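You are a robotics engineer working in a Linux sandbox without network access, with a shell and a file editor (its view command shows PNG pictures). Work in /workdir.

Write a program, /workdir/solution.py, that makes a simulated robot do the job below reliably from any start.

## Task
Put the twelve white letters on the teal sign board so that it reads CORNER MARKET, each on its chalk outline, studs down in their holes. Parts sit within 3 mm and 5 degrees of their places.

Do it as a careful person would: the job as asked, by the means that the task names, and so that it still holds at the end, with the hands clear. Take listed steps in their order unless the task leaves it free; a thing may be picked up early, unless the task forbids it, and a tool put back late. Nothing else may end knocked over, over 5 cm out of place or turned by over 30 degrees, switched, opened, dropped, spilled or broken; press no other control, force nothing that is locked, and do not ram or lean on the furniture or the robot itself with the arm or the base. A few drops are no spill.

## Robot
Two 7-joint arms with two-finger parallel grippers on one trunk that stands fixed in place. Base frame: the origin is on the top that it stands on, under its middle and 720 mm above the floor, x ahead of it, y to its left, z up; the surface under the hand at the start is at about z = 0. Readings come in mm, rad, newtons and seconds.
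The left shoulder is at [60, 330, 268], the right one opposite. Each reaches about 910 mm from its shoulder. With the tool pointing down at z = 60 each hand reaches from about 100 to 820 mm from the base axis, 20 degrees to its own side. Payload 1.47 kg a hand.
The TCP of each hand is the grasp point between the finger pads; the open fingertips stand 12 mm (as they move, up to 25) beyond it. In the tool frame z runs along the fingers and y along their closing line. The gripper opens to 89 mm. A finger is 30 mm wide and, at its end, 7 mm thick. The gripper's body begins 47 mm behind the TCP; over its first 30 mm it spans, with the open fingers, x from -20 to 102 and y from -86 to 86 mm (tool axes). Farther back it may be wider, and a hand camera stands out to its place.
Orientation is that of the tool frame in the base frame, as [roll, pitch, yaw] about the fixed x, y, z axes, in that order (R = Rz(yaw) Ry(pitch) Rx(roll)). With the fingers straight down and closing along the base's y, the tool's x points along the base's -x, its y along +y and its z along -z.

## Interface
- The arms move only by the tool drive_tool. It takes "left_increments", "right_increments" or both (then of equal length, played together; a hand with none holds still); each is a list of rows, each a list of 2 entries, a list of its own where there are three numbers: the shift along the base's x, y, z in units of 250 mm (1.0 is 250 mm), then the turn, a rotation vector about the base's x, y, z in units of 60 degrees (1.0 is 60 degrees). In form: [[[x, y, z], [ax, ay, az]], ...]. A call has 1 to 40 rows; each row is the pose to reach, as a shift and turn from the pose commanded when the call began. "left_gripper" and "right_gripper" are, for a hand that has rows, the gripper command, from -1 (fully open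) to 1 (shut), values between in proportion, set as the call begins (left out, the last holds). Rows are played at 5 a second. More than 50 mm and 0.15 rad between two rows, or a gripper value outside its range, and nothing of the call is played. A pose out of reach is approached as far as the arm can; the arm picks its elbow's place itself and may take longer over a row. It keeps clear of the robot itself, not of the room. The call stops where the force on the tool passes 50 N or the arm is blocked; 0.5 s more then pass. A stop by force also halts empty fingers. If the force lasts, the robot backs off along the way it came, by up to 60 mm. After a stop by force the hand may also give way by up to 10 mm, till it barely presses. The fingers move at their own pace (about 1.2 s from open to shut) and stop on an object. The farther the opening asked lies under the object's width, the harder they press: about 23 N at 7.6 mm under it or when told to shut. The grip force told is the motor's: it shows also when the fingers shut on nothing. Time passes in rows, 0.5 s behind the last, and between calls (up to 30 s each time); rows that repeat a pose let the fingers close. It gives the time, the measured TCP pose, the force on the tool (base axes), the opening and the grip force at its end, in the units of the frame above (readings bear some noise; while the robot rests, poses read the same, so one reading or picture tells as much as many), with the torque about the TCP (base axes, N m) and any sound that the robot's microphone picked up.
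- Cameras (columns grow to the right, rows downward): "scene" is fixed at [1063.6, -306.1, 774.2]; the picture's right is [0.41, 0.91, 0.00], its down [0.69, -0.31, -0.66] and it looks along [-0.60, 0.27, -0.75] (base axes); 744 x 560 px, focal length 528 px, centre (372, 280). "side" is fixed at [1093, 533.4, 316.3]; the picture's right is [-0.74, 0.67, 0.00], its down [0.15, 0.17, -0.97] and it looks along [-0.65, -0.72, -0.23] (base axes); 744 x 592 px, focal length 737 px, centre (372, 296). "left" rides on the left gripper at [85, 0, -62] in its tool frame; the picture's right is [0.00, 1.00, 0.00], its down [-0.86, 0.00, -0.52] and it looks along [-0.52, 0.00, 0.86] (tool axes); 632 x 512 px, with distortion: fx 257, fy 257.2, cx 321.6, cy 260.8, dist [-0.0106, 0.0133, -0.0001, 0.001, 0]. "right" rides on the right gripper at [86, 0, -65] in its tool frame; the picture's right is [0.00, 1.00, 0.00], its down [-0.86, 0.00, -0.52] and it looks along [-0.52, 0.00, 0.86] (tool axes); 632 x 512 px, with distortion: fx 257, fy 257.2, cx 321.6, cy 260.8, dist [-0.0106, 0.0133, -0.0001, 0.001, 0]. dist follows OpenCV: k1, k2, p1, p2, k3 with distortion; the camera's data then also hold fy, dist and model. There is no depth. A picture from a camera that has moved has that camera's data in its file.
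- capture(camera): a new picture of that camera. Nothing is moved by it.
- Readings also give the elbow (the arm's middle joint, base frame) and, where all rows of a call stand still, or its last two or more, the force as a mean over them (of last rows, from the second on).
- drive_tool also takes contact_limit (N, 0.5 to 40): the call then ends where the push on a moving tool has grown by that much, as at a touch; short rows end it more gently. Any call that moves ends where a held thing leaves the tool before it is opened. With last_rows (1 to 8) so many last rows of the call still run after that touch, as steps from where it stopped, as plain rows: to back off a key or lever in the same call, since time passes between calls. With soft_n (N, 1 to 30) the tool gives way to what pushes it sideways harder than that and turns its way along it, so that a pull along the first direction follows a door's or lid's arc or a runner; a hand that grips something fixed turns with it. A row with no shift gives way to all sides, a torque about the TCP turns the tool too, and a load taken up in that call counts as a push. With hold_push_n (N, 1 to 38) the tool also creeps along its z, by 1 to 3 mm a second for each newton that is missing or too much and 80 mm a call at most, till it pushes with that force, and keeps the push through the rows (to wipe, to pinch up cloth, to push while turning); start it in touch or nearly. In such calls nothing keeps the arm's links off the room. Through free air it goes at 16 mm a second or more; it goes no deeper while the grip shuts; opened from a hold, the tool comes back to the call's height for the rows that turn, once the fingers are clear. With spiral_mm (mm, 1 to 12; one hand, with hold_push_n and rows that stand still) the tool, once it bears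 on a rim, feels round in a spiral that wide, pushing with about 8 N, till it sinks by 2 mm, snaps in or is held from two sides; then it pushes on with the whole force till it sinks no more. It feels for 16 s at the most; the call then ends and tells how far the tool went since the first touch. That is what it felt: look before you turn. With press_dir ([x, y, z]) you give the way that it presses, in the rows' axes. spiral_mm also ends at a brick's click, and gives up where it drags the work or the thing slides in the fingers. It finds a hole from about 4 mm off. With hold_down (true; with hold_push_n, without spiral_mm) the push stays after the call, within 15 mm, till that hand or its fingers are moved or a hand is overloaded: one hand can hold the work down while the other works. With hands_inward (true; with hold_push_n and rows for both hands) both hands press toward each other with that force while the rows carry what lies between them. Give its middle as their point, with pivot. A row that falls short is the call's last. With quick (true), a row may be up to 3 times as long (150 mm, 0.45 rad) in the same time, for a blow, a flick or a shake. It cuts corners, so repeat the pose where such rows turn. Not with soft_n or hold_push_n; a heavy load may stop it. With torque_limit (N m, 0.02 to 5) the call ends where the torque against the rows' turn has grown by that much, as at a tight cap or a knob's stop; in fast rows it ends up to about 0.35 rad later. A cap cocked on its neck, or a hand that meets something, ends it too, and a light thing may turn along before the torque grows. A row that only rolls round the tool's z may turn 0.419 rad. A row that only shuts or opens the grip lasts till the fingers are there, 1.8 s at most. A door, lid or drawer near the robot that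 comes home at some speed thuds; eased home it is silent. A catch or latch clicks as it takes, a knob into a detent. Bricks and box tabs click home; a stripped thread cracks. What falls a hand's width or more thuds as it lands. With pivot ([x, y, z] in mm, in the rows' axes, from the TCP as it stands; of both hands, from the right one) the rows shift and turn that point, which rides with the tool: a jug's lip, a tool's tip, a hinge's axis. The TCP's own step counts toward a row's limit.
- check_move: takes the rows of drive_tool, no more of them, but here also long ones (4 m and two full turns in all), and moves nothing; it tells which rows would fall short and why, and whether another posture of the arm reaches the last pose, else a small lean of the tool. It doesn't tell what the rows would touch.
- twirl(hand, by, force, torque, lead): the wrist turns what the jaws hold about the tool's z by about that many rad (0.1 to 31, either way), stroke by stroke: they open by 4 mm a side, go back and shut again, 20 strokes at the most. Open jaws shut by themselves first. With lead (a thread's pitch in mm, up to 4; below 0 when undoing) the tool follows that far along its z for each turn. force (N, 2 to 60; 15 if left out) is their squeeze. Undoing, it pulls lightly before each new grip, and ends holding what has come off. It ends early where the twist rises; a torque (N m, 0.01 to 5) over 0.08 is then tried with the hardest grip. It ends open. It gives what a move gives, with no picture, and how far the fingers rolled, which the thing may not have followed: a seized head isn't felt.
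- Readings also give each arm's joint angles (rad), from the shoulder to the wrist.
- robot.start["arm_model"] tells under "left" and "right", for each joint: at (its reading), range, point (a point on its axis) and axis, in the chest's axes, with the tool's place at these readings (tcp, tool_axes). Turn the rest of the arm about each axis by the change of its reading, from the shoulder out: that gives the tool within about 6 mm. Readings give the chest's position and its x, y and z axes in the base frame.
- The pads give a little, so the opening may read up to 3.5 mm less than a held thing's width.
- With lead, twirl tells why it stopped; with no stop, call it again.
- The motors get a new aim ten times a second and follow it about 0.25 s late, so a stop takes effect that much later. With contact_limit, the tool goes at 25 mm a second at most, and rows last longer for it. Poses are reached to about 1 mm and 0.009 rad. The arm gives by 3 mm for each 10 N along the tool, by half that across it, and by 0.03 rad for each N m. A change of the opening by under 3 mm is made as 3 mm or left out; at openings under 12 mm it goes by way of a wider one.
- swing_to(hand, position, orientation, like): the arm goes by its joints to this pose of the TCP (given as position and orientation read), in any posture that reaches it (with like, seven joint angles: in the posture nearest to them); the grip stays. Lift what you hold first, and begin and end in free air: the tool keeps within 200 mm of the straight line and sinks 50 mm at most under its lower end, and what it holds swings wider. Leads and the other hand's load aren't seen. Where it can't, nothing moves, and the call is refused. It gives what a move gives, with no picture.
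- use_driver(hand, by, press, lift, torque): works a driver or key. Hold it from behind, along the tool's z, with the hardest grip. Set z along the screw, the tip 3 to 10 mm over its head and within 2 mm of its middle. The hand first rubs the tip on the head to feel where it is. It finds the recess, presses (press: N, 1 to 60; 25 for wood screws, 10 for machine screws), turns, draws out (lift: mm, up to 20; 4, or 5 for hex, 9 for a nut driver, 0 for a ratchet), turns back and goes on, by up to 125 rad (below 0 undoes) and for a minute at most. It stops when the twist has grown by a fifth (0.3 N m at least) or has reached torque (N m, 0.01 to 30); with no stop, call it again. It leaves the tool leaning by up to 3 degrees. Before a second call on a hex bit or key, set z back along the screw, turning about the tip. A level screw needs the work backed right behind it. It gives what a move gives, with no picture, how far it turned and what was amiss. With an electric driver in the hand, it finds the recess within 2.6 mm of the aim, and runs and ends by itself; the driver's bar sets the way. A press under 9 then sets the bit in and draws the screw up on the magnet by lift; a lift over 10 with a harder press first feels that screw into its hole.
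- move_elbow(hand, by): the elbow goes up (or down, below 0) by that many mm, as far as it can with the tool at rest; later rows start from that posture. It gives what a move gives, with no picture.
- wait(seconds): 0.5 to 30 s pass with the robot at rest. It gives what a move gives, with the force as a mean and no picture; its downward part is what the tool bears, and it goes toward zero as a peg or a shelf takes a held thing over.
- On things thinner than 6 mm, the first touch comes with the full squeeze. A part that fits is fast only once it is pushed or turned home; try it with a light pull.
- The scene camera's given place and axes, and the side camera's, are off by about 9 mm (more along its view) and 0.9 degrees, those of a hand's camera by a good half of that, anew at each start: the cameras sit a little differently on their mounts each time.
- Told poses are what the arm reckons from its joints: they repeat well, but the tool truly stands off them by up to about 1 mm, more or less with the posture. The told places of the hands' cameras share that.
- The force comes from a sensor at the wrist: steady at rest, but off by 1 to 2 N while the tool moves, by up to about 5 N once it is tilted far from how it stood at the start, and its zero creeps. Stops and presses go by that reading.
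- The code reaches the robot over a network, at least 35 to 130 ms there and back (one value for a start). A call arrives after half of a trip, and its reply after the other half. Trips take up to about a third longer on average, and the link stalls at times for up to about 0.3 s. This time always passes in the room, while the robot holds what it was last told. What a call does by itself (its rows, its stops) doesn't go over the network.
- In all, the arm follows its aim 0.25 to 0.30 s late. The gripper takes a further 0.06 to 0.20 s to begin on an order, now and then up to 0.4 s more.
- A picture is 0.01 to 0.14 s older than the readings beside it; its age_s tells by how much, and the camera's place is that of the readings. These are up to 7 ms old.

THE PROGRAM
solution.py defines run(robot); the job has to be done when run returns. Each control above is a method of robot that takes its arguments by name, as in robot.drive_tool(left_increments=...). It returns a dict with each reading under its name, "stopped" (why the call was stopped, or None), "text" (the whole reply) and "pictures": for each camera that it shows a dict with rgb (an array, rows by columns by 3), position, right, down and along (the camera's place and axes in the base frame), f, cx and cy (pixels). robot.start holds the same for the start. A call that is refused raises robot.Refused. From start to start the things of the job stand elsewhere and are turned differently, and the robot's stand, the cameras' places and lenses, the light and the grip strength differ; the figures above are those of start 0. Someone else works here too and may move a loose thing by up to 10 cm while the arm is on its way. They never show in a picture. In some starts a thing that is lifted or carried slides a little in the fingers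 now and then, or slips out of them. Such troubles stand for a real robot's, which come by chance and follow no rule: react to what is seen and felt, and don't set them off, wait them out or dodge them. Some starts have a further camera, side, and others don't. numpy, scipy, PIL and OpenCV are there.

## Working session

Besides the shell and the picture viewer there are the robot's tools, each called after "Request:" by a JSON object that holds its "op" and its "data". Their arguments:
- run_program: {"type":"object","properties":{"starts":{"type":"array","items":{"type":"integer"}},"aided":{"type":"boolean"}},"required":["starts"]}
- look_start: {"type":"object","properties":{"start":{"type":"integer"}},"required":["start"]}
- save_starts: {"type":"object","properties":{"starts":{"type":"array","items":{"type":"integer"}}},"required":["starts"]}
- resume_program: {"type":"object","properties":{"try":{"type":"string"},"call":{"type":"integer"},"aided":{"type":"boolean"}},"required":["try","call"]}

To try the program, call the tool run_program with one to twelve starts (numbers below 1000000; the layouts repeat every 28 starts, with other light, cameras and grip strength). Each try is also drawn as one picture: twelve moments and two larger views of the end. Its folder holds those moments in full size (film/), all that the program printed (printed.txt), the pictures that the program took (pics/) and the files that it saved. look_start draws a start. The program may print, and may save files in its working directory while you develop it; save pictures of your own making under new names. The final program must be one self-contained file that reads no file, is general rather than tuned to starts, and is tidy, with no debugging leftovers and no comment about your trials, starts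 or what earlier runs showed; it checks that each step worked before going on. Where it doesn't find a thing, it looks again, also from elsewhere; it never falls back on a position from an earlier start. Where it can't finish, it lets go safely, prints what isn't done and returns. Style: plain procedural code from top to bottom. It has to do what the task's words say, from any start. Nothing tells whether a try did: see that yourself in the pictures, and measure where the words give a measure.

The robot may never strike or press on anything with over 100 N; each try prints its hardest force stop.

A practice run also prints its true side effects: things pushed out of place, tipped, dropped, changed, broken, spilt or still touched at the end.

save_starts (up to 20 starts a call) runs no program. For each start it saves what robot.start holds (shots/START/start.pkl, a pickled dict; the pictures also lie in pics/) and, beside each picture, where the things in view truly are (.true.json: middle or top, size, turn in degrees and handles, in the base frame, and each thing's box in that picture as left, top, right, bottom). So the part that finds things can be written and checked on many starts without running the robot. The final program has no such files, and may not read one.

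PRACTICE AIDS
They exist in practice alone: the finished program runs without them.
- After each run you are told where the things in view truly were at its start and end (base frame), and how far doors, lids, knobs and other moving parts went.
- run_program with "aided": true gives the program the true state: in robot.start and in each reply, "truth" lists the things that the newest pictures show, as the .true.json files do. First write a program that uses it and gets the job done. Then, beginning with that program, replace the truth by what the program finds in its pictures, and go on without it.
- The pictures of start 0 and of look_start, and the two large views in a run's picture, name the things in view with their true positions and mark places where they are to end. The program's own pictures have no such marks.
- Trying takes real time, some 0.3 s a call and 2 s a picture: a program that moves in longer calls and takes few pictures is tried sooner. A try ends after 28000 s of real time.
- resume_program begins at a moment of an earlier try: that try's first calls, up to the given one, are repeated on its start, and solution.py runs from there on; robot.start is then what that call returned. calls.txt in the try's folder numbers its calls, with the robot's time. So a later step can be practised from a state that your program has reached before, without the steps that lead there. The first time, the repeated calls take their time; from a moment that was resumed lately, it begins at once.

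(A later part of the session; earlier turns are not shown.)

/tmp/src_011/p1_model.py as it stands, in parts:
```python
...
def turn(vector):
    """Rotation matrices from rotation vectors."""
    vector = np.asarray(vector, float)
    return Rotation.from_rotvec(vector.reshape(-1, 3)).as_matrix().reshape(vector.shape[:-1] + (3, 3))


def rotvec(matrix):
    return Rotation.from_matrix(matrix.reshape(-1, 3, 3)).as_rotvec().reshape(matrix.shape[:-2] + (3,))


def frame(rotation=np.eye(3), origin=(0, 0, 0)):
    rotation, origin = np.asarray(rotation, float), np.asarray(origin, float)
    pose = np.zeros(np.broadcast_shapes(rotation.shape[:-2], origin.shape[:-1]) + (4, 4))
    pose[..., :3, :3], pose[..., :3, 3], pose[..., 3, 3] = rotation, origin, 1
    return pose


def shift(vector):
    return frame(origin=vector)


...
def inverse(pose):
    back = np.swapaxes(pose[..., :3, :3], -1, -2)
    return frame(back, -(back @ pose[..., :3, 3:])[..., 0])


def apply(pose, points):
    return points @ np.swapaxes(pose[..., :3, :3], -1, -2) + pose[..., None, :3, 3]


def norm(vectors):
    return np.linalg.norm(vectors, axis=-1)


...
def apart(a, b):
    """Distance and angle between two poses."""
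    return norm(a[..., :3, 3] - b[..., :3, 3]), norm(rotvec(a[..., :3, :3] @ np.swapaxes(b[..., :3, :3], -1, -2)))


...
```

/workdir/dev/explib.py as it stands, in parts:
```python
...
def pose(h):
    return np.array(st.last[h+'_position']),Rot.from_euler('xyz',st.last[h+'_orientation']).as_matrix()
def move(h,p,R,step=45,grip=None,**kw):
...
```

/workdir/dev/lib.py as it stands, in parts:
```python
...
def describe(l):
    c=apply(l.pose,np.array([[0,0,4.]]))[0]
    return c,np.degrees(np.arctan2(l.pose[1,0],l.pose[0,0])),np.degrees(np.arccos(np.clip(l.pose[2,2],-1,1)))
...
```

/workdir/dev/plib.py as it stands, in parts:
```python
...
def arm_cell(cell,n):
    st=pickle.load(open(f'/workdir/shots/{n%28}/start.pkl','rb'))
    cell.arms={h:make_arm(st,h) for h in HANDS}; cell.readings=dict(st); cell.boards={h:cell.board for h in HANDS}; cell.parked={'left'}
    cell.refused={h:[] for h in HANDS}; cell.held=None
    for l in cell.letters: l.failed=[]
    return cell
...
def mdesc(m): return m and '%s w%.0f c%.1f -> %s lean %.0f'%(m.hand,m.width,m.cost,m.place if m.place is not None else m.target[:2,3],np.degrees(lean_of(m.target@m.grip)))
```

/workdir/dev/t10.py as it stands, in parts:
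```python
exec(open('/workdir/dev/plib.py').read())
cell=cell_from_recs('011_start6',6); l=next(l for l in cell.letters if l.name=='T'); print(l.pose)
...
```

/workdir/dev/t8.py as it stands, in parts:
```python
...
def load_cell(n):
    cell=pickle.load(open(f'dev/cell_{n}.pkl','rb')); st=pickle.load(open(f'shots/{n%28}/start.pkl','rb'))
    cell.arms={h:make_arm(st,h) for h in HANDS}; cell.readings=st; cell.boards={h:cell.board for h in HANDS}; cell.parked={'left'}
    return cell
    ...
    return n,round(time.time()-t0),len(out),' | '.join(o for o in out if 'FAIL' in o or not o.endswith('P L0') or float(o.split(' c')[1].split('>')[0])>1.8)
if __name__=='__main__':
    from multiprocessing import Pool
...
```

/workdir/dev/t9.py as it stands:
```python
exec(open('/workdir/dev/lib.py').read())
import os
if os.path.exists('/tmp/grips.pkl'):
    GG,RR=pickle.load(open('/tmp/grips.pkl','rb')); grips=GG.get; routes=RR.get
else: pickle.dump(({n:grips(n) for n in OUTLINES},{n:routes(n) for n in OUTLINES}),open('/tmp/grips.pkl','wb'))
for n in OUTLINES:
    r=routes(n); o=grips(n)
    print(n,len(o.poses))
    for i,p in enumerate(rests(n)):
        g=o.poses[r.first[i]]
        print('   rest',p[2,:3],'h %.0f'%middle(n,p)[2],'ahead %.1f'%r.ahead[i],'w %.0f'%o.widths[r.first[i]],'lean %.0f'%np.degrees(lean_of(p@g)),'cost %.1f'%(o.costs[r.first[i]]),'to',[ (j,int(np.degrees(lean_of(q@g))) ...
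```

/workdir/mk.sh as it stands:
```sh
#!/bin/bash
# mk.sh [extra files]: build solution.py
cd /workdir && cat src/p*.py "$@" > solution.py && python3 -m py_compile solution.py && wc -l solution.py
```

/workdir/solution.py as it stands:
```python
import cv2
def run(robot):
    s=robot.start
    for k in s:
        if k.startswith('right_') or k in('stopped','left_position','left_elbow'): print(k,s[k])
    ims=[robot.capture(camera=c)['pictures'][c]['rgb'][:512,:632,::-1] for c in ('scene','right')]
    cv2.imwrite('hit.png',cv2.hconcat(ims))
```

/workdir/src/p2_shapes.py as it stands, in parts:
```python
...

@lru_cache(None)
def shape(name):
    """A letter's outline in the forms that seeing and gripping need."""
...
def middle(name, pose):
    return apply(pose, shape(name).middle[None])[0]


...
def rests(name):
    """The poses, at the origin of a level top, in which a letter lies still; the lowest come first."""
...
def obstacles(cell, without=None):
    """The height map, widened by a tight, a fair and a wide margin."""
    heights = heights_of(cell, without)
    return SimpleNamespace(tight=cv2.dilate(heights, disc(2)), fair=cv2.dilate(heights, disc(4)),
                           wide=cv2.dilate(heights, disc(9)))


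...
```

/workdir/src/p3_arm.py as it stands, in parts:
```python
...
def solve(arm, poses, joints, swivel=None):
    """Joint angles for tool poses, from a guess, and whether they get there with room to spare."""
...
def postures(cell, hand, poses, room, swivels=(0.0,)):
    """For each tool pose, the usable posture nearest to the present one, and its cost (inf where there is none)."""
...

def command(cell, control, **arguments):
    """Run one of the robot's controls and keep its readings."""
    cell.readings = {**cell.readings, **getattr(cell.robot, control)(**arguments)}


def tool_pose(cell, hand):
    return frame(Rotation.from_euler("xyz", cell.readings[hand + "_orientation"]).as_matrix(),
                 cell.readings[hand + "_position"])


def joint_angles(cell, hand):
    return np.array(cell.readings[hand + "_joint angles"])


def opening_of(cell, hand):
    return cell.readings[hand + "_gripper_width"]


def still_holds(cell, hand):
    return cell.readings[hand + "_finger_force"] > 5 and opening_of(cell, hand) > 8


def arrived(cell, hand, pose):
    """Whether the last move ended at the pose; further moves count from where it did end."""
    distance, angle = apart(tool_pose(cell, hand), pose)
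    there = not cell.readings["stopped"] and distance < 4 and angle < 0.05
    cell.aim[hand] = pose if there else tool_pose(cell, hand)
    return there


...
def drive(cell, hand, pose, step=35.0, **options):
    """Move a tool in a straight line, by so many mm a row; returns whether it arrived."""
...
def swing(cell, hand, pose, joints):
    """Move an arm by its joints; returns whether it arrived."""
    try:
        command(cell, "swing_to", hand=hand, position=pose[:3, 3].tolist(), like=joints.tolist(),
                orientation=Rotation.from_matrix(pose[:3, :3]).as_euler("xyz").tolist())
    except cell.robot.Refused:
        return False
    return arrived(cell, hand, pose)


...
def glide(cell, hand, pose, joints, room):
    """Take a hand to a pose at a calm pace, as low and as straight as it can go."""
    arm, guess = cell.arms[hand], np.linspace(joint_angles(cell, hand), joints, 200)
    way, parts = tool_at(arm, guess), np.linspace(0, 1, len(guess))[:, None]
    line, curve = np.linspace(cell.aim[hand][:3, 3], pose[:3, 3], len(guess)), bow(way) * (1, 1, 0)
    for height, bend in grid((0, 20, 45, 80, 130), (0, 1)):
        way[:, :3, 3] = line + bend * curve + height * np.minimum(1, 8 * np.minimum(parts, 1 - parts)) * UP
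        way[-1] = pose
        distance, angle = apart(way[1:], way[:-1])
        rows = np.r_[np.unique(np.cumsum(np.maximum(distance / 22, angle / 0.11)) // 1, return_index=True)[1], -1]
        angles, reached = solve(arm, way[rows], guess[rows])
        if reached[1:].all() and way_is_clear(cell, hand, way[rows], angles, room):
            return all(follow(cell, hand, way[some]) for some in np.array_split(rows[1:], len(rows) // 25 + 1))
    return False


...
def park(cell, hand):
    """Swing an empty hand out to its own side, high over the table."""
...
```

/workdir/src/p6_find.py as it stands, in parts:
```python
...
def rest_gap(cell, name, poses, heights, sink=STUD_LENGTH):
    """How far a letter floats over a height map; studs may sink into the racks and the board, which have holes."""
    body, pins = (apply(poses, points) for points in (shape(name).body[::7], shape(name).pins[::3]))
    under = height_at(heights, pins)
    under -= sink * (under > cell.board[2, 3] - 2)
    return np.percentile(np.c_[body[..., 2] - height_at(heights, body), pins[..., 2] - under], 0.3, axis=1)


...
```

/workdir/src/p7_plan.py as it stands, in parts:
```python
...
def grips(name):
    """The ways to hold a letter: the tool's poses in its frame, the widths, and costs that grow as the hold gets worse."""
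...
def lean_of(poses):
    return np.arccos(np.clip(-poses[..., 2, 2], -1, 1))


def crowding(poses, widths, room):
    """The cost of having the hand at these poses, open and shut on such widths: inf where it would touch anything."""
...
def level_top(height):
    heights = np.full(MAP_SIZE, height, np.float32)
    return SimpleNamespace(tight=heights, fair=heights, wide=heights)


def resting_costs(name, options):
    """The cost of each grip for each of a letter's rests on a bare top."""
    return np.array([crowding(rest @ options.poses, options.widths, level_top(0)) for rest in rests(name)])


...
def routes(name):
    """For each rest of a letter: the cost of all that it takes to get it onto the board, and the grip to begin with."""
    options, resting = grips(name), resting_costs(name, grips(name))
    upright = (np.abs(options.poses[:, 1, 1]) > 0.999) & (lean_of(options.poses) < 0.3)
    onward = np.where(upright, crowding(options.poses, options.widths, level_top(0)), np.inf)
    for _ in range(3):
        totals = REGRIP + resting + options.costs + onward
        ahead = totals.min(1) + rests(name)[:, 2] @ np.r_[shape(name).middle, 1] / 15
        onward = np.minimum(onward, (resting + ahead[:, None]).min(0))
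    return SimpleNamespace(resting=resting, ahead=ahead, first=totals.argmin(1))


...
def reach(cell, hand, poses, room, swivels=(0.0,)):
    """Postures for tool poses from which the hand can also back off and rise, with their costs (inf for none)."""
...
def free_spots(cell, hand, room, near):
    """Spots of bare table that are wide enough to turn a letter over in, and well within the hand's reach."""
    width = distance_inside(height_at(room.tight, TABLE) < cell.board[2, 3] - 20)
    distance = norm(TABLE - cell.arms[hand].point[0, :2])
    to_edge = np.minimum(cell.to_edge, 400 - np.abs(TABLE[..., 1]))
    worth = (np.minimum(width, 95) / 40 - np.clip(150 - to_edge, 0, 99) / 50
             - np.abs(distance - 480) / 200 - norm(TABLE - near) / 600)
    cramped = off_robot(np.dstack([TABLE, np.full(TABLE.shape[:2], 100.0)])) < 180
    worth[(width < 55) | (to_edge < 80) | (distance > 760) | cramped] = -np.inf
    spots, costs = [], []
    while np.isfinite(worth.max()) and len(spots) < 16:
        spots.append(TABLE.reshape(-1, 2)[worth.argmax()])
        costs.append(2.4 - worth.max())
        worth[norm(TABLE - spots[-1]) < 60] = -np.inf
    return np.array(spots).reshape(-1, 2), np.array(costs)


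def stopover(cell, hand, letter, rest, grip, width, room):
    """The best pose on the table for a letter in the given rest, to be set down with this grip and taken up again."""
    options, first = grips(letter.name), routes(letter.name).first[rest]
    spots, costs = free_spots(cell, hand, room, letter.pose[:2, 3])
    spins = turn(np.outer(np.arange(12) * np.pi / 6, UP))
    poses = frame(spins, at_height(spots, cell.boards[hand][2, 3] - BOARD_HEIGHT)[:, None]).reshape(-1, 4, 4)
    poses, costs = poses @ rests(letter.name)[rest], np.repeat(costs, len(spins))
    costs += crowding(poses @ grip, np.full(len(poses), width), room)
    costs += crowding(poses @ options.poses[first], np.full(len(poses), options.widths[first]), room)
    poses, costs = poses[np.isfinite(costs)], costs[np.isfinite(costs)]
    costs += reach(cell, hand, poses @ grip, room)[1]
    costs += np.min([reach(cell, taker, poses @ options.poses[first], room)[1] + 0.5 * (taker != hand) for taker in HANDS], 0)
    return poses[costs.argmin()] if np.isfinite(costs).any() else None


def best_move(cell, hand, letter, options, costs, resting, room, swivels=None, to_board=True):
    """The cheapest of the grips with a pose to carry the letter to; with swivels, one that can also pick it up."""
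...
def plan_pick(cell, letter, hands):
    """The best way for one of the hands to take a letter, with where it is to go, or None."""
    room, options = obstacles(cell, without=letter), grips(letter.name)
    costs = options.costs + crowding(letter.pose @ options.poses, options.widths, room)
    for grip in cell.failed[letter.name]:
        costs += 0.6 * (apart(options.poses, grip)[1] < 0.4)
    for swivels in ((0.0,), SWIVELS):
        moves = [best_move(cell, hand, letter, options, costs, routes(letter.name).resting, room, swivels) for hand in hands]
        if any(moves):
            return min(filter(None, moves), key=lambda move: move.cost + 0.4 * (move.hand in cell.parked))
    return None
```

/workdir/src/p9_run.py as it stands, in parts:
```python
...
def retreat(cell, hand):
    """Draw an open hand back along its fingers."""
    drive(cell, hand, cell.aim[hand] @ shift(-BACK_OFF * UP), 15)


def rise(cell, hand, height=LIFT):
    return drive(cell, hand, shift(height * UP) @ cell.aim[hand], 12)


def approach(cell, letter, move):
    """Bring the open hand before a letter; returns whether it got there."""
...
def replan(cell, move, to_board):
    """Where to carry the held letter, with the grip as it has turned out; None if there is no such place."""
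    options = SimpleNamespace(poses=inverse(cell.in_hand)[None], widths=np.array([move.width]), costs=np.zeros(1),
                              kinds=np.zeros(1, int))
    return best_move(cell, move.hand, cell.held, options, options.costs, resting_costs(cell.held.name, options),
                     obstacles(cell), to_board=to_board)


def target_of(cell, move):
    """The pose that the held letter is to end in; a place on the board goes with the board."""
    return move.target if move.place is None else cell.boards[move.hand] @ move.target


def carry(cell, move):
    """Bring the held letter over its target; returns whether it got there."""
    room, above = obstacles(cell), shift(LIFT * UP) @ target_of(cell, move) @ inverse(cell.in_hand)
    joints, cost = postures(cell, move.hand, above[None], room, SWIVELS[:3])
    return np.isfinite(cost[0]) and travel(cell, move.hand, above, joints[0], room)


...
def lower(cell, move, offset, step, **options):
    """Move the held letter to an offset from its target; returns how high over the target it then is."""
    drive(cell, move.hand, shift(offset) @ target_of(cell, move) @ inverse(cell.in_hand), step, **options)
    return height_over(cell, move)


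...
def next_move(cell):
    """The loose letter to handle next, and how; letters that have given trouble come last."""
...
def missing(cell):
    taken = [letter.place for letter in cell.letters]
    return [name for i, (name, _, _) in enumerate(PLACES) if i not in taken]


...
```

```bash
cd /workdir; python3 - <<'E'
exec(open('/dev/stdin').read()) if 0 else None
open('dev/ed.py','w').write('''def sub(path,old,new):
    s=open(path).read(); assert s.count(old)==1,(path,old[:60],s.count(old)); open(path,'w').write(s.replace(old,new))
def cut(path,start,end,new):
    s=open(path).read(); a=s.index(start); b=s.index(end,a) if end else len(s); open(path,'w').write(s[:a]+new+s[b:])
P1,P2,P3,P4,P5,P6,P7,P8,P9=sorted(__import__('glob').glob('/workdir/src/p*.py'))
''')
exec(open('dev/ed.py').read())
cut(P3,'def command(','def tool_pose(','''def command(cell, control, **arguments):
    """Run one of the robot's controls and keep its readings; a refused call moves nothing."""
    try:
        cell.readings.update(getattr(cell.robot, control)(**arguments))
    except cell.robot.Refused:
        cell.readings["stopped"] = None


''')
cut(P3,'    try:\n        command(cell, "swing_to"','    return arrived(cell, hand, pose)','''    command(cell, "swing_to", hand=hand, position=pose[:3, 3].tolist(), like=joints.tolist(),
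            orientation=Rotation.from_matrix(pose[:3, :3]).as_euler("xyz").tolist())
''')
sub(P3,"way[-1] = pose\n","way[[0, -1]] = cell.aim[hand], pose\n")
sub(P3,"angle / 0.11","angle / 0.1")
E
cat > dev/trace.py <<'E'


# ======== development tracing
import time as _t, pickle as _p, collections as _c, traceback as _tb
np.set_printoptions(precision=1,suppress=True,linewidth=220)
_S=SimpleNamespace(n=0,cell=None,t0=_t.time(),last=None,recs=[],fit=None,f=open('log.txt','w'),cnt=_c.Counter(),truth={},dumps=[],rng=None,ev=[])
def _log(*a): print('[%d %.0f|%d]'%(_S.n,_S.cell.readings['clock'] if _S.cell else 0,_t.time()-_S.t0),*a,flush=True,file=_S.f)
def _desc(l,pose=None):
    p=l.pose if pose is None else pose; c=apply(p,np.array([[0,0,4.]]))[0]
    return '%s(%.0f,%.0f,%.0f y%.0f t%.0f)'%(l.name,*c,np.degrees(np.arctan2(p[1,0],p[0,0])),np.degrees(np.arccos(np.clip(p[2,2],-1,1))))
def _d6(a,b): return '%s %s'%(a[:3,3]-b[:3,3],np.degrees(rotvec(a[:3,:3]@b[:3,:3].T)))
def _wrap(name):
    def deco(f):
        g=globals()[name]; globals()[name]=lambda *a,**k: f(g,*a,**k)
    return deco
class _Proxy:
    def __init__(s,r): s.r=r; s.start=r.start; s.Refused=r.Refused
    def __getattr__(s,name):
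        def call(**k):
            try: r=getattr(s.r,name)(**k)
            except s.r.Refused as e:
                _S.cnt['refused']+=1; _log('  REFUSED',name,str(e)[:150],*([np.round(k['position']),'now',np.round(joint_angles(_S.cell,k['hand']),2).tolist(),'to',np.round(k['like'],2).tolist()] if name=='swing_to' else [])); raise
            if name=='capture': _S.truth=r.get('truth')
            st=r.get('stopped')
            if st and ('contact_limit' not in k or 'left the' in st):
                _log('  STOP',name,st[:140]); _S.cnt['slip' if 'left the' in st else 'stop']+=1
            return r
        return call
_mv=make_view
def make_view(pic,hand,tool,opening):
    v=_mv(pic,hand,tool,opening); v.raw=v.rgb.astype(np.uint8); v.no=_S.n; _S.n+=hand!='scene'; _S.last=v; v.truth=_S.truth; return v
def _pack(tag,v,**k):
    return dict(tag=tag,no=v.no,png=cv2.imencode('.png',v.raw)[1],pose=v.pose,told=v.told,tool=v.tool,focal=v.focal,centre=v.centre,hand=v.hand,opening=v.opening,inside=np.packbits(v.inside),
        letters=[(l.name,l.pose,l.place) for l in _S.cell.letters],truth=v.truth,**k)
def _keep(tag,v,**k): _S.recs.append(_pack(tag,v,**k))
def _dump(tag,**k):
    c=_S.cell; import zlib
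    _S.dumps.append(dict(tag=tag,no=_S.n,board=c.board,boards=dict(c.boards),clutter=zlib.compress(c.clutter.astype(np.float16).tobytes()),to_edge=c.to_edge,letters=[(l.name,l.pose,l.place) for l in c.letters],
        readings={k:v for k,v in c.readings.items() if k.startswith(('left_','right_'))},shunned={h:list(v) for h,v in c.shunned.items()},parked=set(c.parked),**k))
@_wrap('find_board')
def _(g,cell):
    _S.cell=cell; _S.rng=np.random.default_rng(int(abs(cell.readings['left_position'][0])*10)); return g(cell)
@_wrap('first_views')
def _(g,cell):
    r=g(cell)
    for h in cell.boards: _log('cal',h,cell.boards[h][:3,3],'yaw %.2f'%np.degrees(rotvec(cell.boards[h][:3,:3]@turn(np.pi*UP))[2]),'mount',_d6(cell.mount[h],np.eye(4)),'neutral %.2f'%cell.neutral[h])
    return r
@_wrap('survey')
def _(g,cell,views=None):
    _S.cnt['survey']+=1; _log('SURVEY'); g(cell,views); _dump('survey')
@_wrap('views_round')
def _(g,*a):
    r=g(*a); _S.round=r
    for v in r: _keep('round',v)
    return r
@_wrap('recover')
def _(g,cell,l):
    _S.cnt['recover']+=1; p=l.pose; _log('RECOVER',_desc(l)); _dump('recover',name=l.name,pose=p,place=l.place); g(cell,l)
    T=[t for t in _S.truth or [] if t['name']=='cut %s letter'%l.name.lower()]
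    _log('  recovered n',len(cell.letters),'truth',[(t.get('centre'),t.get('turn')) for t in T])
    if len(cell.letters)<12: _S.cnt['unfound']+=1
@_wrap('find_fallen')
def _(g,cell,l,views):
    r=g(cell,l,views); _log('  fallen',r and _desc(r)+'%.0f/%.2f'%(r.score,r.share)); return r
@_wrap('rescan')
def _(g,cell,point,radius,views):
    before=list(cell.letters); r=g(cell,point,radius,views)
    _log('rescan',point[:2],radius,'n',len(cell.letters),'gone',[_desc(l) for l in before if not any(l is k for k in cell.letters)],'new',[_desc(l)+'%.0f/%.2f'%(l.score,l.share) for l in cell.letters if not any(l is k for k in before)],'doubts',np.round(r).astype(int).tolist()); return r
@_wrap('recheck')
def _(g,cell,l,views):
    p,pl=l.pose,l.place; g(cell,l,views); gone=not any(l is k for k in cell.letters)
    if gone or pl is not None and l.place is None or apart(p,l.pose)[0]>4 or apart(p,l.pose)[1]>.1: _log('  recheck',_desc(l,p),pl,'->','GONE' if gone else _desc(l))
@_wrap('tracked')
def _(g,cell,l,pose,views,*a):
    f=g(cell,l,pose,views,*a)
    if len(views)==1: _keep('track',views[0],name=l.name,start=pose,fit=f.pose,place=l.place)
    _log('  track',l.name,len(views),_d6(f.pose,pose),'%.0f/%.2f'%(f.score,f.share)); return f
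@_wrap('fit_held')
def _(g,*a):
    r=g(*a); _S.fit=r; return r
@_wrap('measure_held')
def _(g,cell,hand):
    p=cell.in_hand; n=_S.n; r=g(cell,hand)
    if _S.n>n:
        _keep('held',_S.last,name=cell.held.name,start=_S.last.tool@p,fit=_S.last.tool@_S.fit[0])
        _log('  held',r,_d6(_S.fit[0],p),'%.2f'%_S.fit[1],'w',opening_of(cell,hand))
    return r
def _mdesc(m): return m and '%s w%.0f c%.1f -> %s lean %.0f'%(m.hand,m.width,m.cost,m.place if m.place is not None else m.target[:2,3],np.degrees(lean_of(m.target@m.grip)))
@_wrap('approach')
def _(g,cell,l,m):
    _S.cnt['moves']+=1; _log('TAKE',_desc(l),'lean %.0f'%np.degrees(lean_of(l.pose@m.grip)),_mdesc(m)); r=g(cell,l,m)
    if not r: _log('  approach FAILED'); _S.cnt['approach failed']+=1
    return r
@_wrap('replan')
def _(g,cell,m,tb):
    r=g(cell,m,tb)
    if not r or r.place!=m.place: _log('  replan',_mdesc(r))
    return r
@_wrap('plan_pick')
def _(g,cell,l,hands):
    r=g(cell,l,hands)
    if not r: _log('  NO PLAN',_desc(l)); _S.cnt['no plan']+=1; _dump('noplan',name=l.name,pose=l.pose)
    return r
for _n in ('take','insert','release'):
    @_wrap(_n)
    def _(g,*a,_n=_n):
        r=g(*a)
        if not r: _log('  '+_n+' FAILED'); _S.cnt[_n+' failed']+=1
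        return r
for _n in ('glide','swing_over'):
    @_wrap(_n)
    def _(g,cell,hand,pose,joints,room,_n=_n):
        j0=joint_angles(cell,hand); c0=cell.readings['clock']; _S.gliding=_n=='glide' and cell.held is not None; r=g(cell,hand,pose,joints,room); _S.gliding=False; dj=joint_angles(cell,hand)-joints
        if not r and not cell.readings['stopped']:
            moved=cell.readings['clock']>c0; _S.cnt[_n+(' short' if moved else ' none')]+=1
            _log('  '+_n,'SHORT' if moved else 'NONE',hand,pose[:3,3],'lean %.0f'%np.degrees(lean_of(pose)),'from',np.round(j0,2).tolist(),'to',np.round(joints,2).tolist(),*(['off',_d6(tool_pose(cell,hand),pose),np.round(joint_angles(cell,hand),2).tolist()] if moved else []))
        elif r and abs(dj).max()>.5: _log('   '+_n,'joints differ',dj)
        return r
@_wrap('follow')
def _(g,cell,hand,poses,opening=None,**k):
    if DROP and getattr(_S,'gliding',0) and len(poses)>3 and sum(l.place is not None for l in cell.letters)>=3 and norm((poses[-1]-cell.board)[:2,3]/(190,90))<1 and _S.cnt['forced']<7 and _S.rng.random()<DROP:
        i=len(poses)-_S.rng.integers(0,min(5,len(poses)-1)); g(cell,hand,poses[:i]); w=opening_of(cell,hand); _S.cnt['forced']+=1; _log('  FORCED DROP',len(poses)-i)
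        g(cell,hand,np.concatenate([poses[i-1:i],poses[i:i+2]]),opening=w+20); g(cell,hand,cell.aim[hand][None],opening=0); cell.readings['stopped']='forced'; return False
    r=g(cell,hand,poses,opening,**k)
    if opening==0 and abs(cell.readings[hand+'_wrist_force'][2])>5: _log('   shut F',np.array(cell.readings[hand+'_wrist_force']))
    return r
def _err(cell,m):
    e=(middle(cell.held.name,tool_pose(cell,m.hand)@cell.in_hand)-middle(cell.held.name,target_of(cell,m)))*(1,1,0); return e@tool_pose(cell,m.hand)[:3,:3]
@_wrap('lower')
def _(g,cell,m,off,step,**k):
    r=g(cell,m,off,step,**k)
    if step<5: _log('   lower',np.array(off[:2]),'h %.1f'%r,'err',_err(cell,m)); _S.cnt['probes']+=m.place is not None
    return r
@_wrap('press')
def _(g,cell,m,f,t):
    r=g(cell,m,f,t); _log('   press',f,'h %.1f'%r,'err',_err(cell,m),'F',np.array(cell.readings[m.hand+'_wrist_force'])); return r
@_wrap('put_back')
def _(g,cell,h,*a):
    _log('  PUT BACK holds',still_holds(cell,h),opening_of(cell,h),cell.readings[h+'_finger_force']); _S.cnt['put back']+=still_holds(cell,h); g(cell,h,*a)
@_wrap('follow_board')
def _(g,cell,v):
    b=cell.boards[v.hand]; g(cell,v); d=(cell.boards[v.hand]-b)[:2,3]
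    if norm(d)>.5: _log('   drift',d)
@_wrap('run')
def _(g,robot):
    try: g(_Proxy(robot))
    except Exception: print(_tb.format_exc()[-900:]); raise
    finally:
        c=_S.cell; print(dict(+_S.cnt),'wall %d'%(_t.time()-_S.t0)); _S.f.close()
        if c is not None: _p.dump(dict(recs=_S.recs,dumps=_S.dumps,boards=c.boards,mount=c.mount,neutral=c.neutral),open('recs.pkl','wb'))
E
echo "DROP=0.45" > dev/drop.py; echo "DROP=0" > dev/nodrop.py; ./mk.sh dev/trace.py dev/drop.py; python3 -c "
import json
t=json.load(open('shots/1/pics/000_scene.true.json'))['things']; print(t[2])"; python3 -m pyflakes solution.py 2>&1 | head
```

```text
1862 solution.py
{'name': 'cut r letter', 'centre': [328.0, -248.0, 14.0], 'size': [40.0, 56.0, 28.0], 'yaw': 46.0, 'tilt': 19, 'foot_top_z': [-9.0, 37.0], 'box': [226, 320, 253, 355]}
python3.13: No module named pyflakes
```

```bash
cd /workdir; export OPENBLAS_NUM_THREADS=1; sed -i "s/\[(t.get('centre'),t.get('turn')) for t in T\]/[(t.get('centre'),t.get('yaw'),t.get('tilt')) for t in T]/" dev/trace.py; ./mk.sh dev/trace.py dev/drop.py; rm /tmp/grips.pkl
python3 - <<'E'
exec(open('dev/ed.py').read())
sub('dev/plib.py',"cell.refused={h:[] for h in HANDS}; cell.held=None\n    for l in cell.letters: l.failed=[]","cell.shunned={h:[] for h in HANDS}; cell.held=None; cell.failed={n:[] for n in OUTLINES}\n    cell.aim={h:tool_pose(cell,h) for h in HANDS}\n    if not hasattr(cell,'to_edge'): cell.to_edge=400-abs(TABLE[...,1])")
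E
cat >> dev/plib.py <<'E'
class Fake:
    """kinematic stand-in for the robot"""
    class Refused(Exception): pass
    def __init__(s,cell): s.c=cell; s.log=[]
    def out(s,h,pose,j):
        return {h+'_position':pose[:3,3],h+'_orientation':Rotation.from_matrix(pose[:3,:3]).as_euler('xyz'),h+'_joint angles':j,'stopped':None}
    def swing_to(s,hand,position,orientation,like):
        s.log.append('S'); return s.out(hand,frame(Rotation.from_euler('xyz',orientation).as_matrix(),position),np.array(like))
    def drive_tool(s,**k):
        h='left' if 'left_increments' in k else 'right'; rows=np.array(k[h+'_increments']); a=s.c.aim[h]; j=joint_angles(s.c,h); prev=a
        for r in rows:
            p=frame(turn(np.radians(r[1]*60))@a[:3,:3],a[:3,3]+r[0]*250); d,an=apart(p,prev); assert d<50 and an<.15,(d,an); prev=p; j=solve(s.c.arms[h],p,j)[0]
        s.log.append('D%d'%len(rows)); o=s.out(h,p,j)
        if h+'_gripper' in k: o[h+'_gripper_width']=(1-k[h+'_gripper'])*44.4
        return o
E
cat > dev/t12.py <<'E'
exec(open('/workdir/dev/plib.py').read())
def play(cell,verbose=False):
    cell.robot=Fake(cell); cell.parked=set(); park(cell,'left'); out=[]; bad=0
    for _ in range(45):
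        l,m=next_move(cell)
        if not l: break
        c,y,ti=describe(l); cell.robot.log=[]; h=m.hand
        d='%s(%d,%d,t%d)%s L%d w%d c%.1f>%s L%d'%(l.name,c[0],c[1],ti,h[0],np.degrees(lean_of(l.pose@m.grip)),m.width,m.cost,'P' if m.place is not None else '(%d,%d)'%tuple(m.target[:2,3]),np.degrees(lean_of(m.target@m.grip)))
        if not approach(cell,l,m): out.append(d+' APPROACH FAILED'); cell.failed[l.name].append(m.grip); bad+=1; continue
        drive(cell,h,l.pose@m.grip,opening=m.width); cell.held,cell.in_hand=l,inverse(m.grip); cell.readings[h+'_finger_force']=20; rise(cell,h); n=len(cell.robot.log)
        for k in range(6):
            o=replan(cell,m,True)
            if o and carry(cell,o): break
            out.append(d+' CARRY FAILED'); bad+=1
        else: o=SimpleNamespace(hand=h,place=None,target=l.pose)
        if verbose or m.place is None or 'S' in cell.robot.log[n:]: out.append(d+' '+''.join(cell.robot.log[n:]))
        l.pose,l.place=target_of(cell,o),o.place; drive(cell,h,l.pose@m.grip,opening=m.width+8); cell.held=None; retreat(cell,h)
    return _,bad,missing(cell),out
def one(n):
    t0=time.time(); r=play(arm_cell(pickle.load(open(f'dev/cell_{n}.pkl','rb')),n)); return '%d t%d moves %d bad %d %s\n    %s'%(n,time.time()-t0,*r[:3],'\n    '.join(r[3]))
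if __name__=='__main__':
    from multiprocessing import Pool
    cv2.setNumThreads(1)
    for o in Pool(2).imap(one,[int(a) for a in sys.argv[1].split(',')]): print(o,flush=True)
E
time python3 dev/t12.py 1,25,11,24
```

```text
1862 solution.py
1 t15 moves 19 bad 0 []
    R(698,168,t18)l L16 w39 c5.2>(535,237) L17 D9
    O(37,177,t179)r L0 w55 c16.4>(281,236) L0 SS
    O(281,236,t179)r L60 w55 c12.4>(334,241) L30 D21
    O(346,234,t89)r L30 w55 c5.7>(285,237) L34 D12
    E(790,-13,t179)r L30 w56 c15.1>(283,236) L29 D13D12
    E(340,237,t179)r L29 w56 c11.1>(274,232) L60 D18
    E(346,234,t89)r L29 w56 c5.3>(286,238) L41 D15
25 t23 moves 17 bad 0 ['A']
    O(131,167,t0)l L15 w44 c6.1>(534,235) L29 D18
    N(762,-108,t179)l L44 w45 c13.7>(535,244) L45 D12D12
    N(535,239,t89)l L29 w45 c5.9>(529,238) L50 D18
    K(771,-199,t179)r L14 w56 c15.2>(278,235) L15 D18D17
    K(278,235,t179)r L29 w56 c11.4>(349,232) L60 D20
    K(346,234,t89)r L29 w56 c5.5>(288,238) L46 D15
11 t9 moves 15 bad 0 []
    K(730,-253,t17)r L17 w56 c5.5>(286,232) L18 D16D15
    A(567,-307,t179)r L30 w48 c15.6>(275,-213) L61 D22
    A(275,-217,t89)r L47 w48 c7.8>(250,-166) L48 D23D23
24 t16 moves 20 bad 0 []
    A(358,-143,t89)r L27 w18 c14.0>(274,241) L45 D13D12
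    A(277,239,t89)r L61 w48 c8.1>(277,235) L34 D21
    R(832,-44,t168)r L41 w56 c17.4>(464,237) L30 D22
    R(464,237,t179)r L60 w56 c11.5>(410,233) L30 D18
    R(406,235,t89)r L45 w56 c5.4>(282,239) L28 D15
    E(428,-288,t89)r L29 w56 c5.3>(301,-163) L41 D16
    T(824,-110,t167)r L26 w56 c17.5>(282,230) L14 D15D15
    T(282,230,t179)r L45 w13 c13.1>(394,241) L45 D19
real	1m25.993s
user	1m49.161s
sys	0m1.574s
```

```bash
cd /workdir; export OPENBLAS_NUM_THREADS=1; python3 - <<'E'
exec(open('dev/ed.py').read())
sub(P7,"- np.abs(distance - 480) / 200 -","- np.clip(np.abs(distance - 450) - 130, 0, None) / 120 -")
E
cat > dev/t10.py <<'E'
exec(open('/workdir/dev/plib.py').read())
def why(cell,l):
    print(l.name,describe(l))
    room,o=obstacles(cell,without=l),grips(l.name); c=o.costs+crowding(l.pose@o.poses,o.widths,room); ok=np.isfinite(c); print('free grips',ok.sum(),len(set(o.kinds[ok])),'by rest',np.isfinite(routes(l.name).resting[:,ok]).sum(1))
    if not ok.any(): return
    for h in HANDS:
        p=postures(cell,h,l.pose@o.poses[ok],room,SWIVELS)[1]
        r=reach(cell,h,l.pose@o.poses[ok],room,SWIVELS)[1]; print(h,'postures',np.isfinite(p).sum(),'reach',np.isfinite(r).sum(),np.isfinite(routes(l.name).resting[:,ok][:,np.isfinite(r)]).sum(1))
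    global stopover
    _s=stopover
    def stopover(cell,hand,letter,rest,grip,width,room):
        r=_s(cell,hand,letter,rest,grip,width,room); print('stopover',hand,rest,width,np.degrees(lean_of(rests(l.name)[rest]@grip)),r is not None); return r
    print(mdesc(plan_pick(cell,l,HANDS))); stopover=_s
if __name__=='__main__':
    cell=arm_cell(pickle.load(open('dev/cell_25.pkl','rb')),25); l=next(l for l in cell.letters if l.name=='A'); cell.letters=[l]
    why(cell,l); print(cell.board[:3,3],l.pose)
    print(cell.clutter[int(177+150-60):int(177+150+61):10,int(-111+480-60):int(-111+480+61):10].round())
E
python3 dev/t10.py
```

```text
A (array([ 176.78, -111.81,   14.04]), np.float64(-58.53097042635176), np.float64(179.30993753875248))
free grips 191 38 by rest [189   0   0   0   0   0]
left postures 188 reach 147 [145   0   0   0   0   0]
right postures 176 reach 153 [152   0   0   0   0   0]
stopover left 0 56.0 8.18910913293408e-06 False
stopover left 0 56.0 14.999994270423212 False
stopover left 0 56.0 8.18910913293408e-06 False
stopover left 0 56.0 14.999994270423212 False
stopover left 0 56.0 15.000005729579089 False
stopover left 0 56.0 29.999994270422597 False
stopover left 0 56.0 29.999994270422597 False
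stopover left 0 64.796524 14.999992173251218 False
stopover right 0 56.0 8.18910913293408e-06 False
stopover right 0 56.0 8.18910913293408e-06 False
stopover right 0 56.0 14.999994270423212 False
stopover right 0 56.0 15.000005729579089 False
stopover right 0 56.0 14.999994270423212 False
stopover right 0 56.0 29.999994270422597 False
stopover right 0 56.0 30.000005729578454 False
stopover right 0 64.796524 8.18910913293408e-06 False
stopover left 0 56.0 8.18910913293408e-06 False
stopover left 0 56.0 14.999994270423212 False
stopover left 0 56.0 8.18910913293408e-06 False
stopover left 0 56.0 14.999994270423212 False
stopover left 0 56.0 15.000005729579089 False
stopover left 0 56.0 29.999994270422597 False
stopover left 0 56.0 29.999994270422597 False
stopover left 0 64.796524 14.999992173251218 False
stopover right 0 56.0 8.18910913293408e-06 False
stopover right 0 56.0 15.000005729579089 False
stopover right 0 56.0 8.18910913293408e-06 False
stopover right 0 56.0 14.999994270423212 False
stopover right 0 56.0 14.999994270423212 False
stopover right 0 56.0 30.000005729578454 False
stopover right 0 56.0 29.999994270422597 False
stopover right 0 64.796524 8.18910913293408e-06 False
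None
[404.42  35.71  25.79] [[   0.52   -0.85    0.01  176.76]
 [  -0.85   -0.52   -0.01 -111.77]
 [   0.01   -0.     -1.     18.04]
 [   0.      0.      0.      1.  ]]
[[ 0.  0.  0.  0.  0.  0.  0.  0.  0.  0.  0. 14. 26.]
 [ 0.  0.  0.  0.  0.  0.  0.  0.  0.  0.  0. 14. 26.]
 [ 0.  0.  0.  0.  0.  0.  0.  0.  0.  0.  0. 14. 26.]
 [ 0.  0.  0.  0.  0.  0.  0.  0.  0.  0.  0. 14. 26.]
 [ 0.  0.  0.  0.  0.  0.  0.  0.  0.  0.  0. 14. 26.]
 [ 0.  0.  0.  0.  0.  0.  0.  0.  0.  0.  0. 14. 26.]
 [ 0.  0.  0.  0.  0.  0.  0.  0.  0.  0.  0. 14. 26.]
 [ 0.  0.  0.  0.  0.  0.  0.  0.  0.  0.  0. 14. 14.]
 [ 0.  0.  0.  0.  0.  0.  0.  0.  0.  0.  0. 14. 14.]
 [ 0.  0.  0.  0.  0.  0.  0.  0.  0.  0.  0. 14. 14.]
 [ 0.  0.  0.  0.  0.  0.  0.  0.  0.  0.  0. 14. 26.]
 [ 0.  0.  0.  0.  0.  0.  0.  0.  0.  0.  0. 14. 26.]
 [ 0.  0.  0.  0.  0.  0.  0.  0.  0.  0.  0. 14. 26.]]
```

```bash
cd /workdir; export OPENBLAS_NUM_THREADS=1; python3 - <<'E'
exec(open('dev/ed.py').read())
cut(P7,'def resting_costs(','@lru_cache(None)\ndef routes','''def resting_costs(name, options, spare):
    """The cost of each grip for each of a letter's rests on a bare top, with some height to spare."""
    return np.array([crowding(rest @ options.poses, options.widths, level_top(spare)) for rest in rests(name)])


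''')
sub(P7,"resting_costs(name, grips(name))","resting_costs(name, grips(name), 0.6)")
sub(P9,"""    return best_move(cell, move.hand, cell.held, options, options.costs, resting_costs(cell.held.name, options),
                     obstacles(cell), to_board=to_board)""","""    resting = resting_costs(cell.held.name, options, -2)
    return best_move(cell, move.hand, cell.held, options, options.costs, resting, obstacles(cell), to_board=to_board)""")
sub(P7,"""    costs += crowding(poses @ grip, np.full(len(poses), width), room)
    costs += crowding(poses @ options.poses[first], np.full(len(poses), options.widths[first]), room)
""","""    for hold, opening in ((grip, width), (options.poses[first], options.widths[first])):
        costs += crowding(shift(3 * UP) @ poses @ hold, np.full(len(poses), opening), room)
""")
sub(P7,"""    costs = options.costs + crowding(letter.pose @ options.poses, options.widths, room)
""","""    gap = rest_gap(cell, letter.name, letter.pose[None], cell.firm)[0]
    grounded = shift(-gap * (abs(gap) < 2.5) * UP) @ letter.pose
    costs = options.costs + crowding(grounded @ options.poses, options.widths, room)
""")
E
rm /tmp/grips.pkl; python3 dev/t9.py | grep -v "0.9[0-9]\] h\|0.9 \] h" | cut -c1-110; time python3 dev/t12.py 25,24,5,12,14,19,22,26,32
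```

```text
A 13436
   rest [ 0.  0. -1.] h 9 ahead 19.1 w 49 lean 30 cost 1.5 to [(5, 61)]
   rest [-0.95 -0.31  0.  ] h 17 ahead 11.5 w 56 lean 23 cost 1.6 to [(1, 62)]
   rest [ 0.95 -0.31  0.  ] h 17 ahead 18.0 w 18 lean 42 cost 0.5 to [(5, 30)]
   rest [-0.  1.  0.] h 25 ahead 18.5 w 18 lean 45 cost 0.5 to [(2, 62)]
   rest [-0. -1.  0.] h 31 ahead 12.5 w 49 lean 62 cost 1.5 to [(1, 34)]
C 28298
   rest [ 0.  0. -1.] h 9 ahead 15.8 w 56 lean 30 cost 0.7 to [(3, 60)]
   rest [ 1.   -0.07  0.  ] h 22 ahead 10.1 w 56 lean 45 cost 0.2 to [(1, 25)]
   rest [-1. -0.  0.] h 26 ahead 10.7 w 56 lean 45 cost 0.2 to [(2, 23)]
E 12362
   rest [ 0.  0. -1.] h 9 ahead 14.3 w 56 lean 30 cost 0.2 to [(1, 60)]
   rest [ 1. -0.  0.] h 14 ahead 9.1 w 56 lean 30 cost 0.0 to [(2, 41)]
   rest [-1. -0.  0.] h 18 ahead 9.4 w 56 lean 30 cost 0.0 to [(4, 41)]
   rest [-0. -1.  0.] h 28 ahead 10.6 w 32 lean 45 cost 0.2 to [(4, 39)]
   rest [-0.  1.  0.] h 28 ahead 10.5 w 32 lean 45 cost 0.2 to [(2, 39)]
K 11424
   rest [ 0.  0. -1.] h 9 ahead 14.8 w 56 lean 60 cost 0.2 to [(2, 30)]
   rest [ 1. -0.  0.] h 19 ahead 9.6 w 56 lean 30 cost 0.0 to [(1, 46)]
   rest [-1.   -0.02  0.  ] h 27 ahead 18.3 w 18 lean 31 cost 0.6 to [(4, 59)]
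   rest [-0.  1.  0.] h 28 ahead 11.5 w 44 lean 45 cost 1.2 to [(1, 37)]
   rest [-0. -1.  0.] h 28 ahead 16.5 w 18 lean 60 cost 0.6 to [(2, 29)]
M 12898
   rest [ 0.  0. -1.] h 9 ahead 15.5 w 52 lean 30 cost 0.1 to [(5, 60)]
   rest [ 1. -0.  0.] h 26 ahead 10.4 w 56 lean 45 cost 0.0 to [(2, 35)]
   rest [-1. -0.  0.] h 26 ahead 10.4 w 56 lean 45 cost 0.0 to [(1, 35)]
   rest [-0.  1.  0.] h 27 ahead 10.5 w 52 lean 45 cost 0.0 to [(1, 36)]
   rest [-0. -1.  0.] h 29 ahead 10.6 w 52 lean 45 cost 0.0 to [(2, 36)]
N 12720
   rest [ 0.  0. -1.] h 9 ahead 15.4 w 56 lean 60 cost 0.2 to [(3, 30)]
   rest [ 1. -0.  0.] h 23 ahead 10.1 w 56 lean 45 cost 0.1 to [(1, 33)]
   rest [-1. -0.  0.] h 23 ahead 10.1 w 56 lean 45 cost 0.1 to [(2, 33)]
   rest [-0.  1.  0.] h 28 ahead 10.5 w 46 lean 45 cost 0.0 to [(2, 36)]
   rest [-0. -1.  0.] h 28 ahead 10.5 w 46 lean 45 cost 0.0 to [(1, 36)]
O 27444
   rest [ 0.  0. -1.] h 9 ahead 15.7 w 56 lean 60 cost 0.6 to [(3, 30)]
   rest [-1.    0.06  0.  ] h 22 ahead 10.1 w 56 lean 30 cost 0.2 to [(1, 34)]
   rest [1.   0.06 0.  ] h 22 ahead 10.1 w 56 lean 30 cost 0.2 to [(2, 34)]
R 14470
   rest [ 0.  0. -1.] h 9 ahead 14.9 w 56 lean 30 cost 0.2 to [(4, 60)]
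   rest [ 1. -0.  0.] h 18 ahead 9.6 w 56 lean 45 cost 0.1 to [(3, 29)]
   rest [-1.   -0.01  0.  ] h 22 ahead 9.7 w 56 lean 45 cost 0.0 to [(2, 28)]
   rest [-0. -1.  0.] h 27 ahead 11.5 w 40 lean 45 cost 1.3 to [(2, 37)]
   rest [-0.  1.  0.] h 29 ahead 10.8 w 40 lean 30 cost 0.4 to [(3, 52)]
T 15560
   rest [ 0.  0. -1.] h 9 ahead 16.6 w 14 lean 60 cost 0.8 to [(4, 30)]
   rest [0.96 0.29 0.  ] h 16 ahead 17.3 w 18 lean 43 cost 0.5 to [(5, 30)]
   rest [-0.96  0.29  0.  ] h 16 ahead 10.5 w 12 lean 22 cost 0.8 to [(1, 59)]
   rest [-0. -1.  0.] h 21 ahead 10.7 w 14 lean 30 cost 0.7 to [(1, 55)]
   rest [-0.  1.  0.] h 35 ahead 11.8 w 40 lean 45 cost 0.5 to [(1, 52)]
25 t17 moves 21 bad 0 []
    O(131,167,t0)l L15 w44 c6.2>(369,237) L29 D11
    A(176,-111,t179)l L0 w56 c19.6>(232,-162) L0 D16
    A(232,-162,t179)l L30 w48 c15.6>(225,-165) L61 SS
    A(229,-165,t89)l L34 w48 c8.2>(274,-211) L62 D21
    N(762,-108,t179)l L44 w45 c13.8>(629,242) L45 D21
    N(515,237,t89)l L44 w45 c6.1>(519,239) L36 D12D12
    K(771,-199,t179)r L14 w56 c15.2>(278,235) L15 D18D17
    K(278,235,t179)r L29 w56 c11.4>(349,232) L60 D20
    K(346,234,t89)r L29 w56 c5.5>(288,238) L46 D15
24 t16 moves 19 bad 0 []
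    A(358,-143,t89)r L27 w18 c14.1>(314,-164) L45 D16
    A(310,-164,t89)r L47 w48 c8.2>(301,-164) L55 D14D13
    R(832,-44,t168)r L41 w56 c17.7>(304,-163) L30 D13D12
    R(308,-165,t179)r L30 w56 c11.8>(311,-172) L60 D21
    E(428,-288,t89)r L29 w56 c5.3>(301,-163) L41 D16
    T(824,-110,t167)r L26 w56 c17.6>(306,-171) L14 D12D12
    T(306,-171,t179)r L30 w13 c13.3>(298,-160) L60 D21
5 t8 moves 12 bad 0 ['E']
    A(355,-274,t13)r L1 w64 c6.0>(250,-164) L1 D18
12 t12 moves 16 bad 0 []
    R(785,147,t179)l L14 w56 c15.4>(632,233) L15 D9
    R(632,233,t179)l L30 w56 c11.7>(629,242) L60 D21D21
    N(792,-63,t165)r L31 w45 c12.9>(259,-172) L60 D20D20
    N(257,-169,t89)r L29 w45 c6.0>(284,237) L50 D23
14 t7 moves 12 bad 0 []
    
19 t12 moves 16 bad 0 []
    E(793,-31,t172)r L45 w56 c17.1>(403,236) L45 D23
    E(403,236,t179)r L29 w56 c10.9>(274,232) L60 D17D16
    E(346,234,t89)r L29 w56 c5.3>(286,238) L41 D15
    E(805,38,t179)l L45 w31 c12.7>(628,245) L45 D21
22 t7 moves 12 bad 0 []
    
26 t7 moves 12 bad 0 []
    
32 t12 moves 17 bad 0 []
    T(494,-262,t128)l L27 w12 c12.8>(246,-184) L22 D13
    T(261,-187,t89)l L22 w12 c6.8>(252,-196) L59 SS
    E(794,16,t89)l L30 w56 c9.9>(625,226) L30 D15
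    E(564,234,t89)l L29 w56 c5.4>(556,232) L41 D13
    E(668,-298,t89)r L44 w56 c5.7>(253,-165) L26 D19
real	0m55.645s
user	1m40.779s
sys	0m1.243s
```

```bash
cd /workdir; export OPENBLAS_NUM_THREADS=1; cat > /tmp/a.py <<'E'
exec(open('/workdir/dev/t10.py').read().split("if __name__")[0])
cell=arm_cell(pickle.load(open('dev/cell_5.pkl','rb')),5); print([(l.name,describe(l)[0].round()) for l in cell.letters],len(cell.letters))
for l in [l for l in cell.letters if l.name=='E']:
    cell.letters=[l]; why(cell,l)
    x,y=l.pose[:2,3].astype(int); print(cell.clutter[x+150-60:x+150+61:10,y+480-60:y+480+61:10].round())
E
python3 /tmp/a.py
```

```text
[('R', array([760.,  51.,  21.])), ('O', array([ 213., -143.,   14.])), ('N', array([752., -70.,  18.])), ('C', array([ 402., -114.,   30.])), ('K', array([ 738., -162.,   14.])), ('R', array([ 315., -175.,   14.])), ('A', array([ 356., -275.,   12.])), ('R', array([ 647., -289.,   15.])), ('M', array([ 436., -291.,   14.])), ('T', array([ 488., -115.,   30.])), ('E', array([ 722., -276.,   16.]))] 11
E (array([ 722.24, -276.11,   16.06]), np.float64(-70.36760319515837), np.float64(90.06821152954504))
free grips 421 30 by rest [  0 414  68   0   0  18  26]
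left postures 1 reach 1 [0 1 0 0 0 0 1]
right postures 338 reach 322 [  0 318  68   0   0   0  26]
right w56 c4.3 -> 4 lean 30
[[ 0.  0.  0.  0.  0.  0.  0.  0.  0. 27. 27. 27. 27.]
 [ 0.  0.  0.  0.  0.  0.  0.  0.  0. 27. 27. 27. 27.]
 [ 0.  0.  0.  0.  0.  0.  0.  0.  0. 27. 27. 27. 27.]
 [ 0.  0.  0.  0.  0.  0.  0.  0.  0. 27. 27. 27. 27.]
 [ 0.  0.  0.  0.  0.  0.  0.  0.  0. 15. 15. 15. 15.]
 [ 0.  0.  0.  0.  0.  0.  0.  0.  0.  0.  0.  0.  0.]
 [ 0.  0.  0.  0.  0.  0.  0.  0.  0.  0.  0.  0.  0.]
 [ 0.  0.  0.  0.  0.  0.  0.  0.  0.  0.  0.  0.  0.]
 [ 0.  0.  0.  0.  0.  0.  0.  0.  0.  0.  0.  0.  0.]
 [ 0.  0.  0.  0.  0.  0.  0.  0.  0.  0.  0.  0.  0.]
 [ 0.  0.  0.  0.  0.  0.  0.  0.  0.  0.  0.  0.  0.]
 [ 0.  0.  0.  0.  0.  0.  0.  0.  0.  0.  0.  0.  0.]
 [ 0.  0.  0.  0.  0.  0.  0.  0.  0.  0.  0.  0.  0.]]
```

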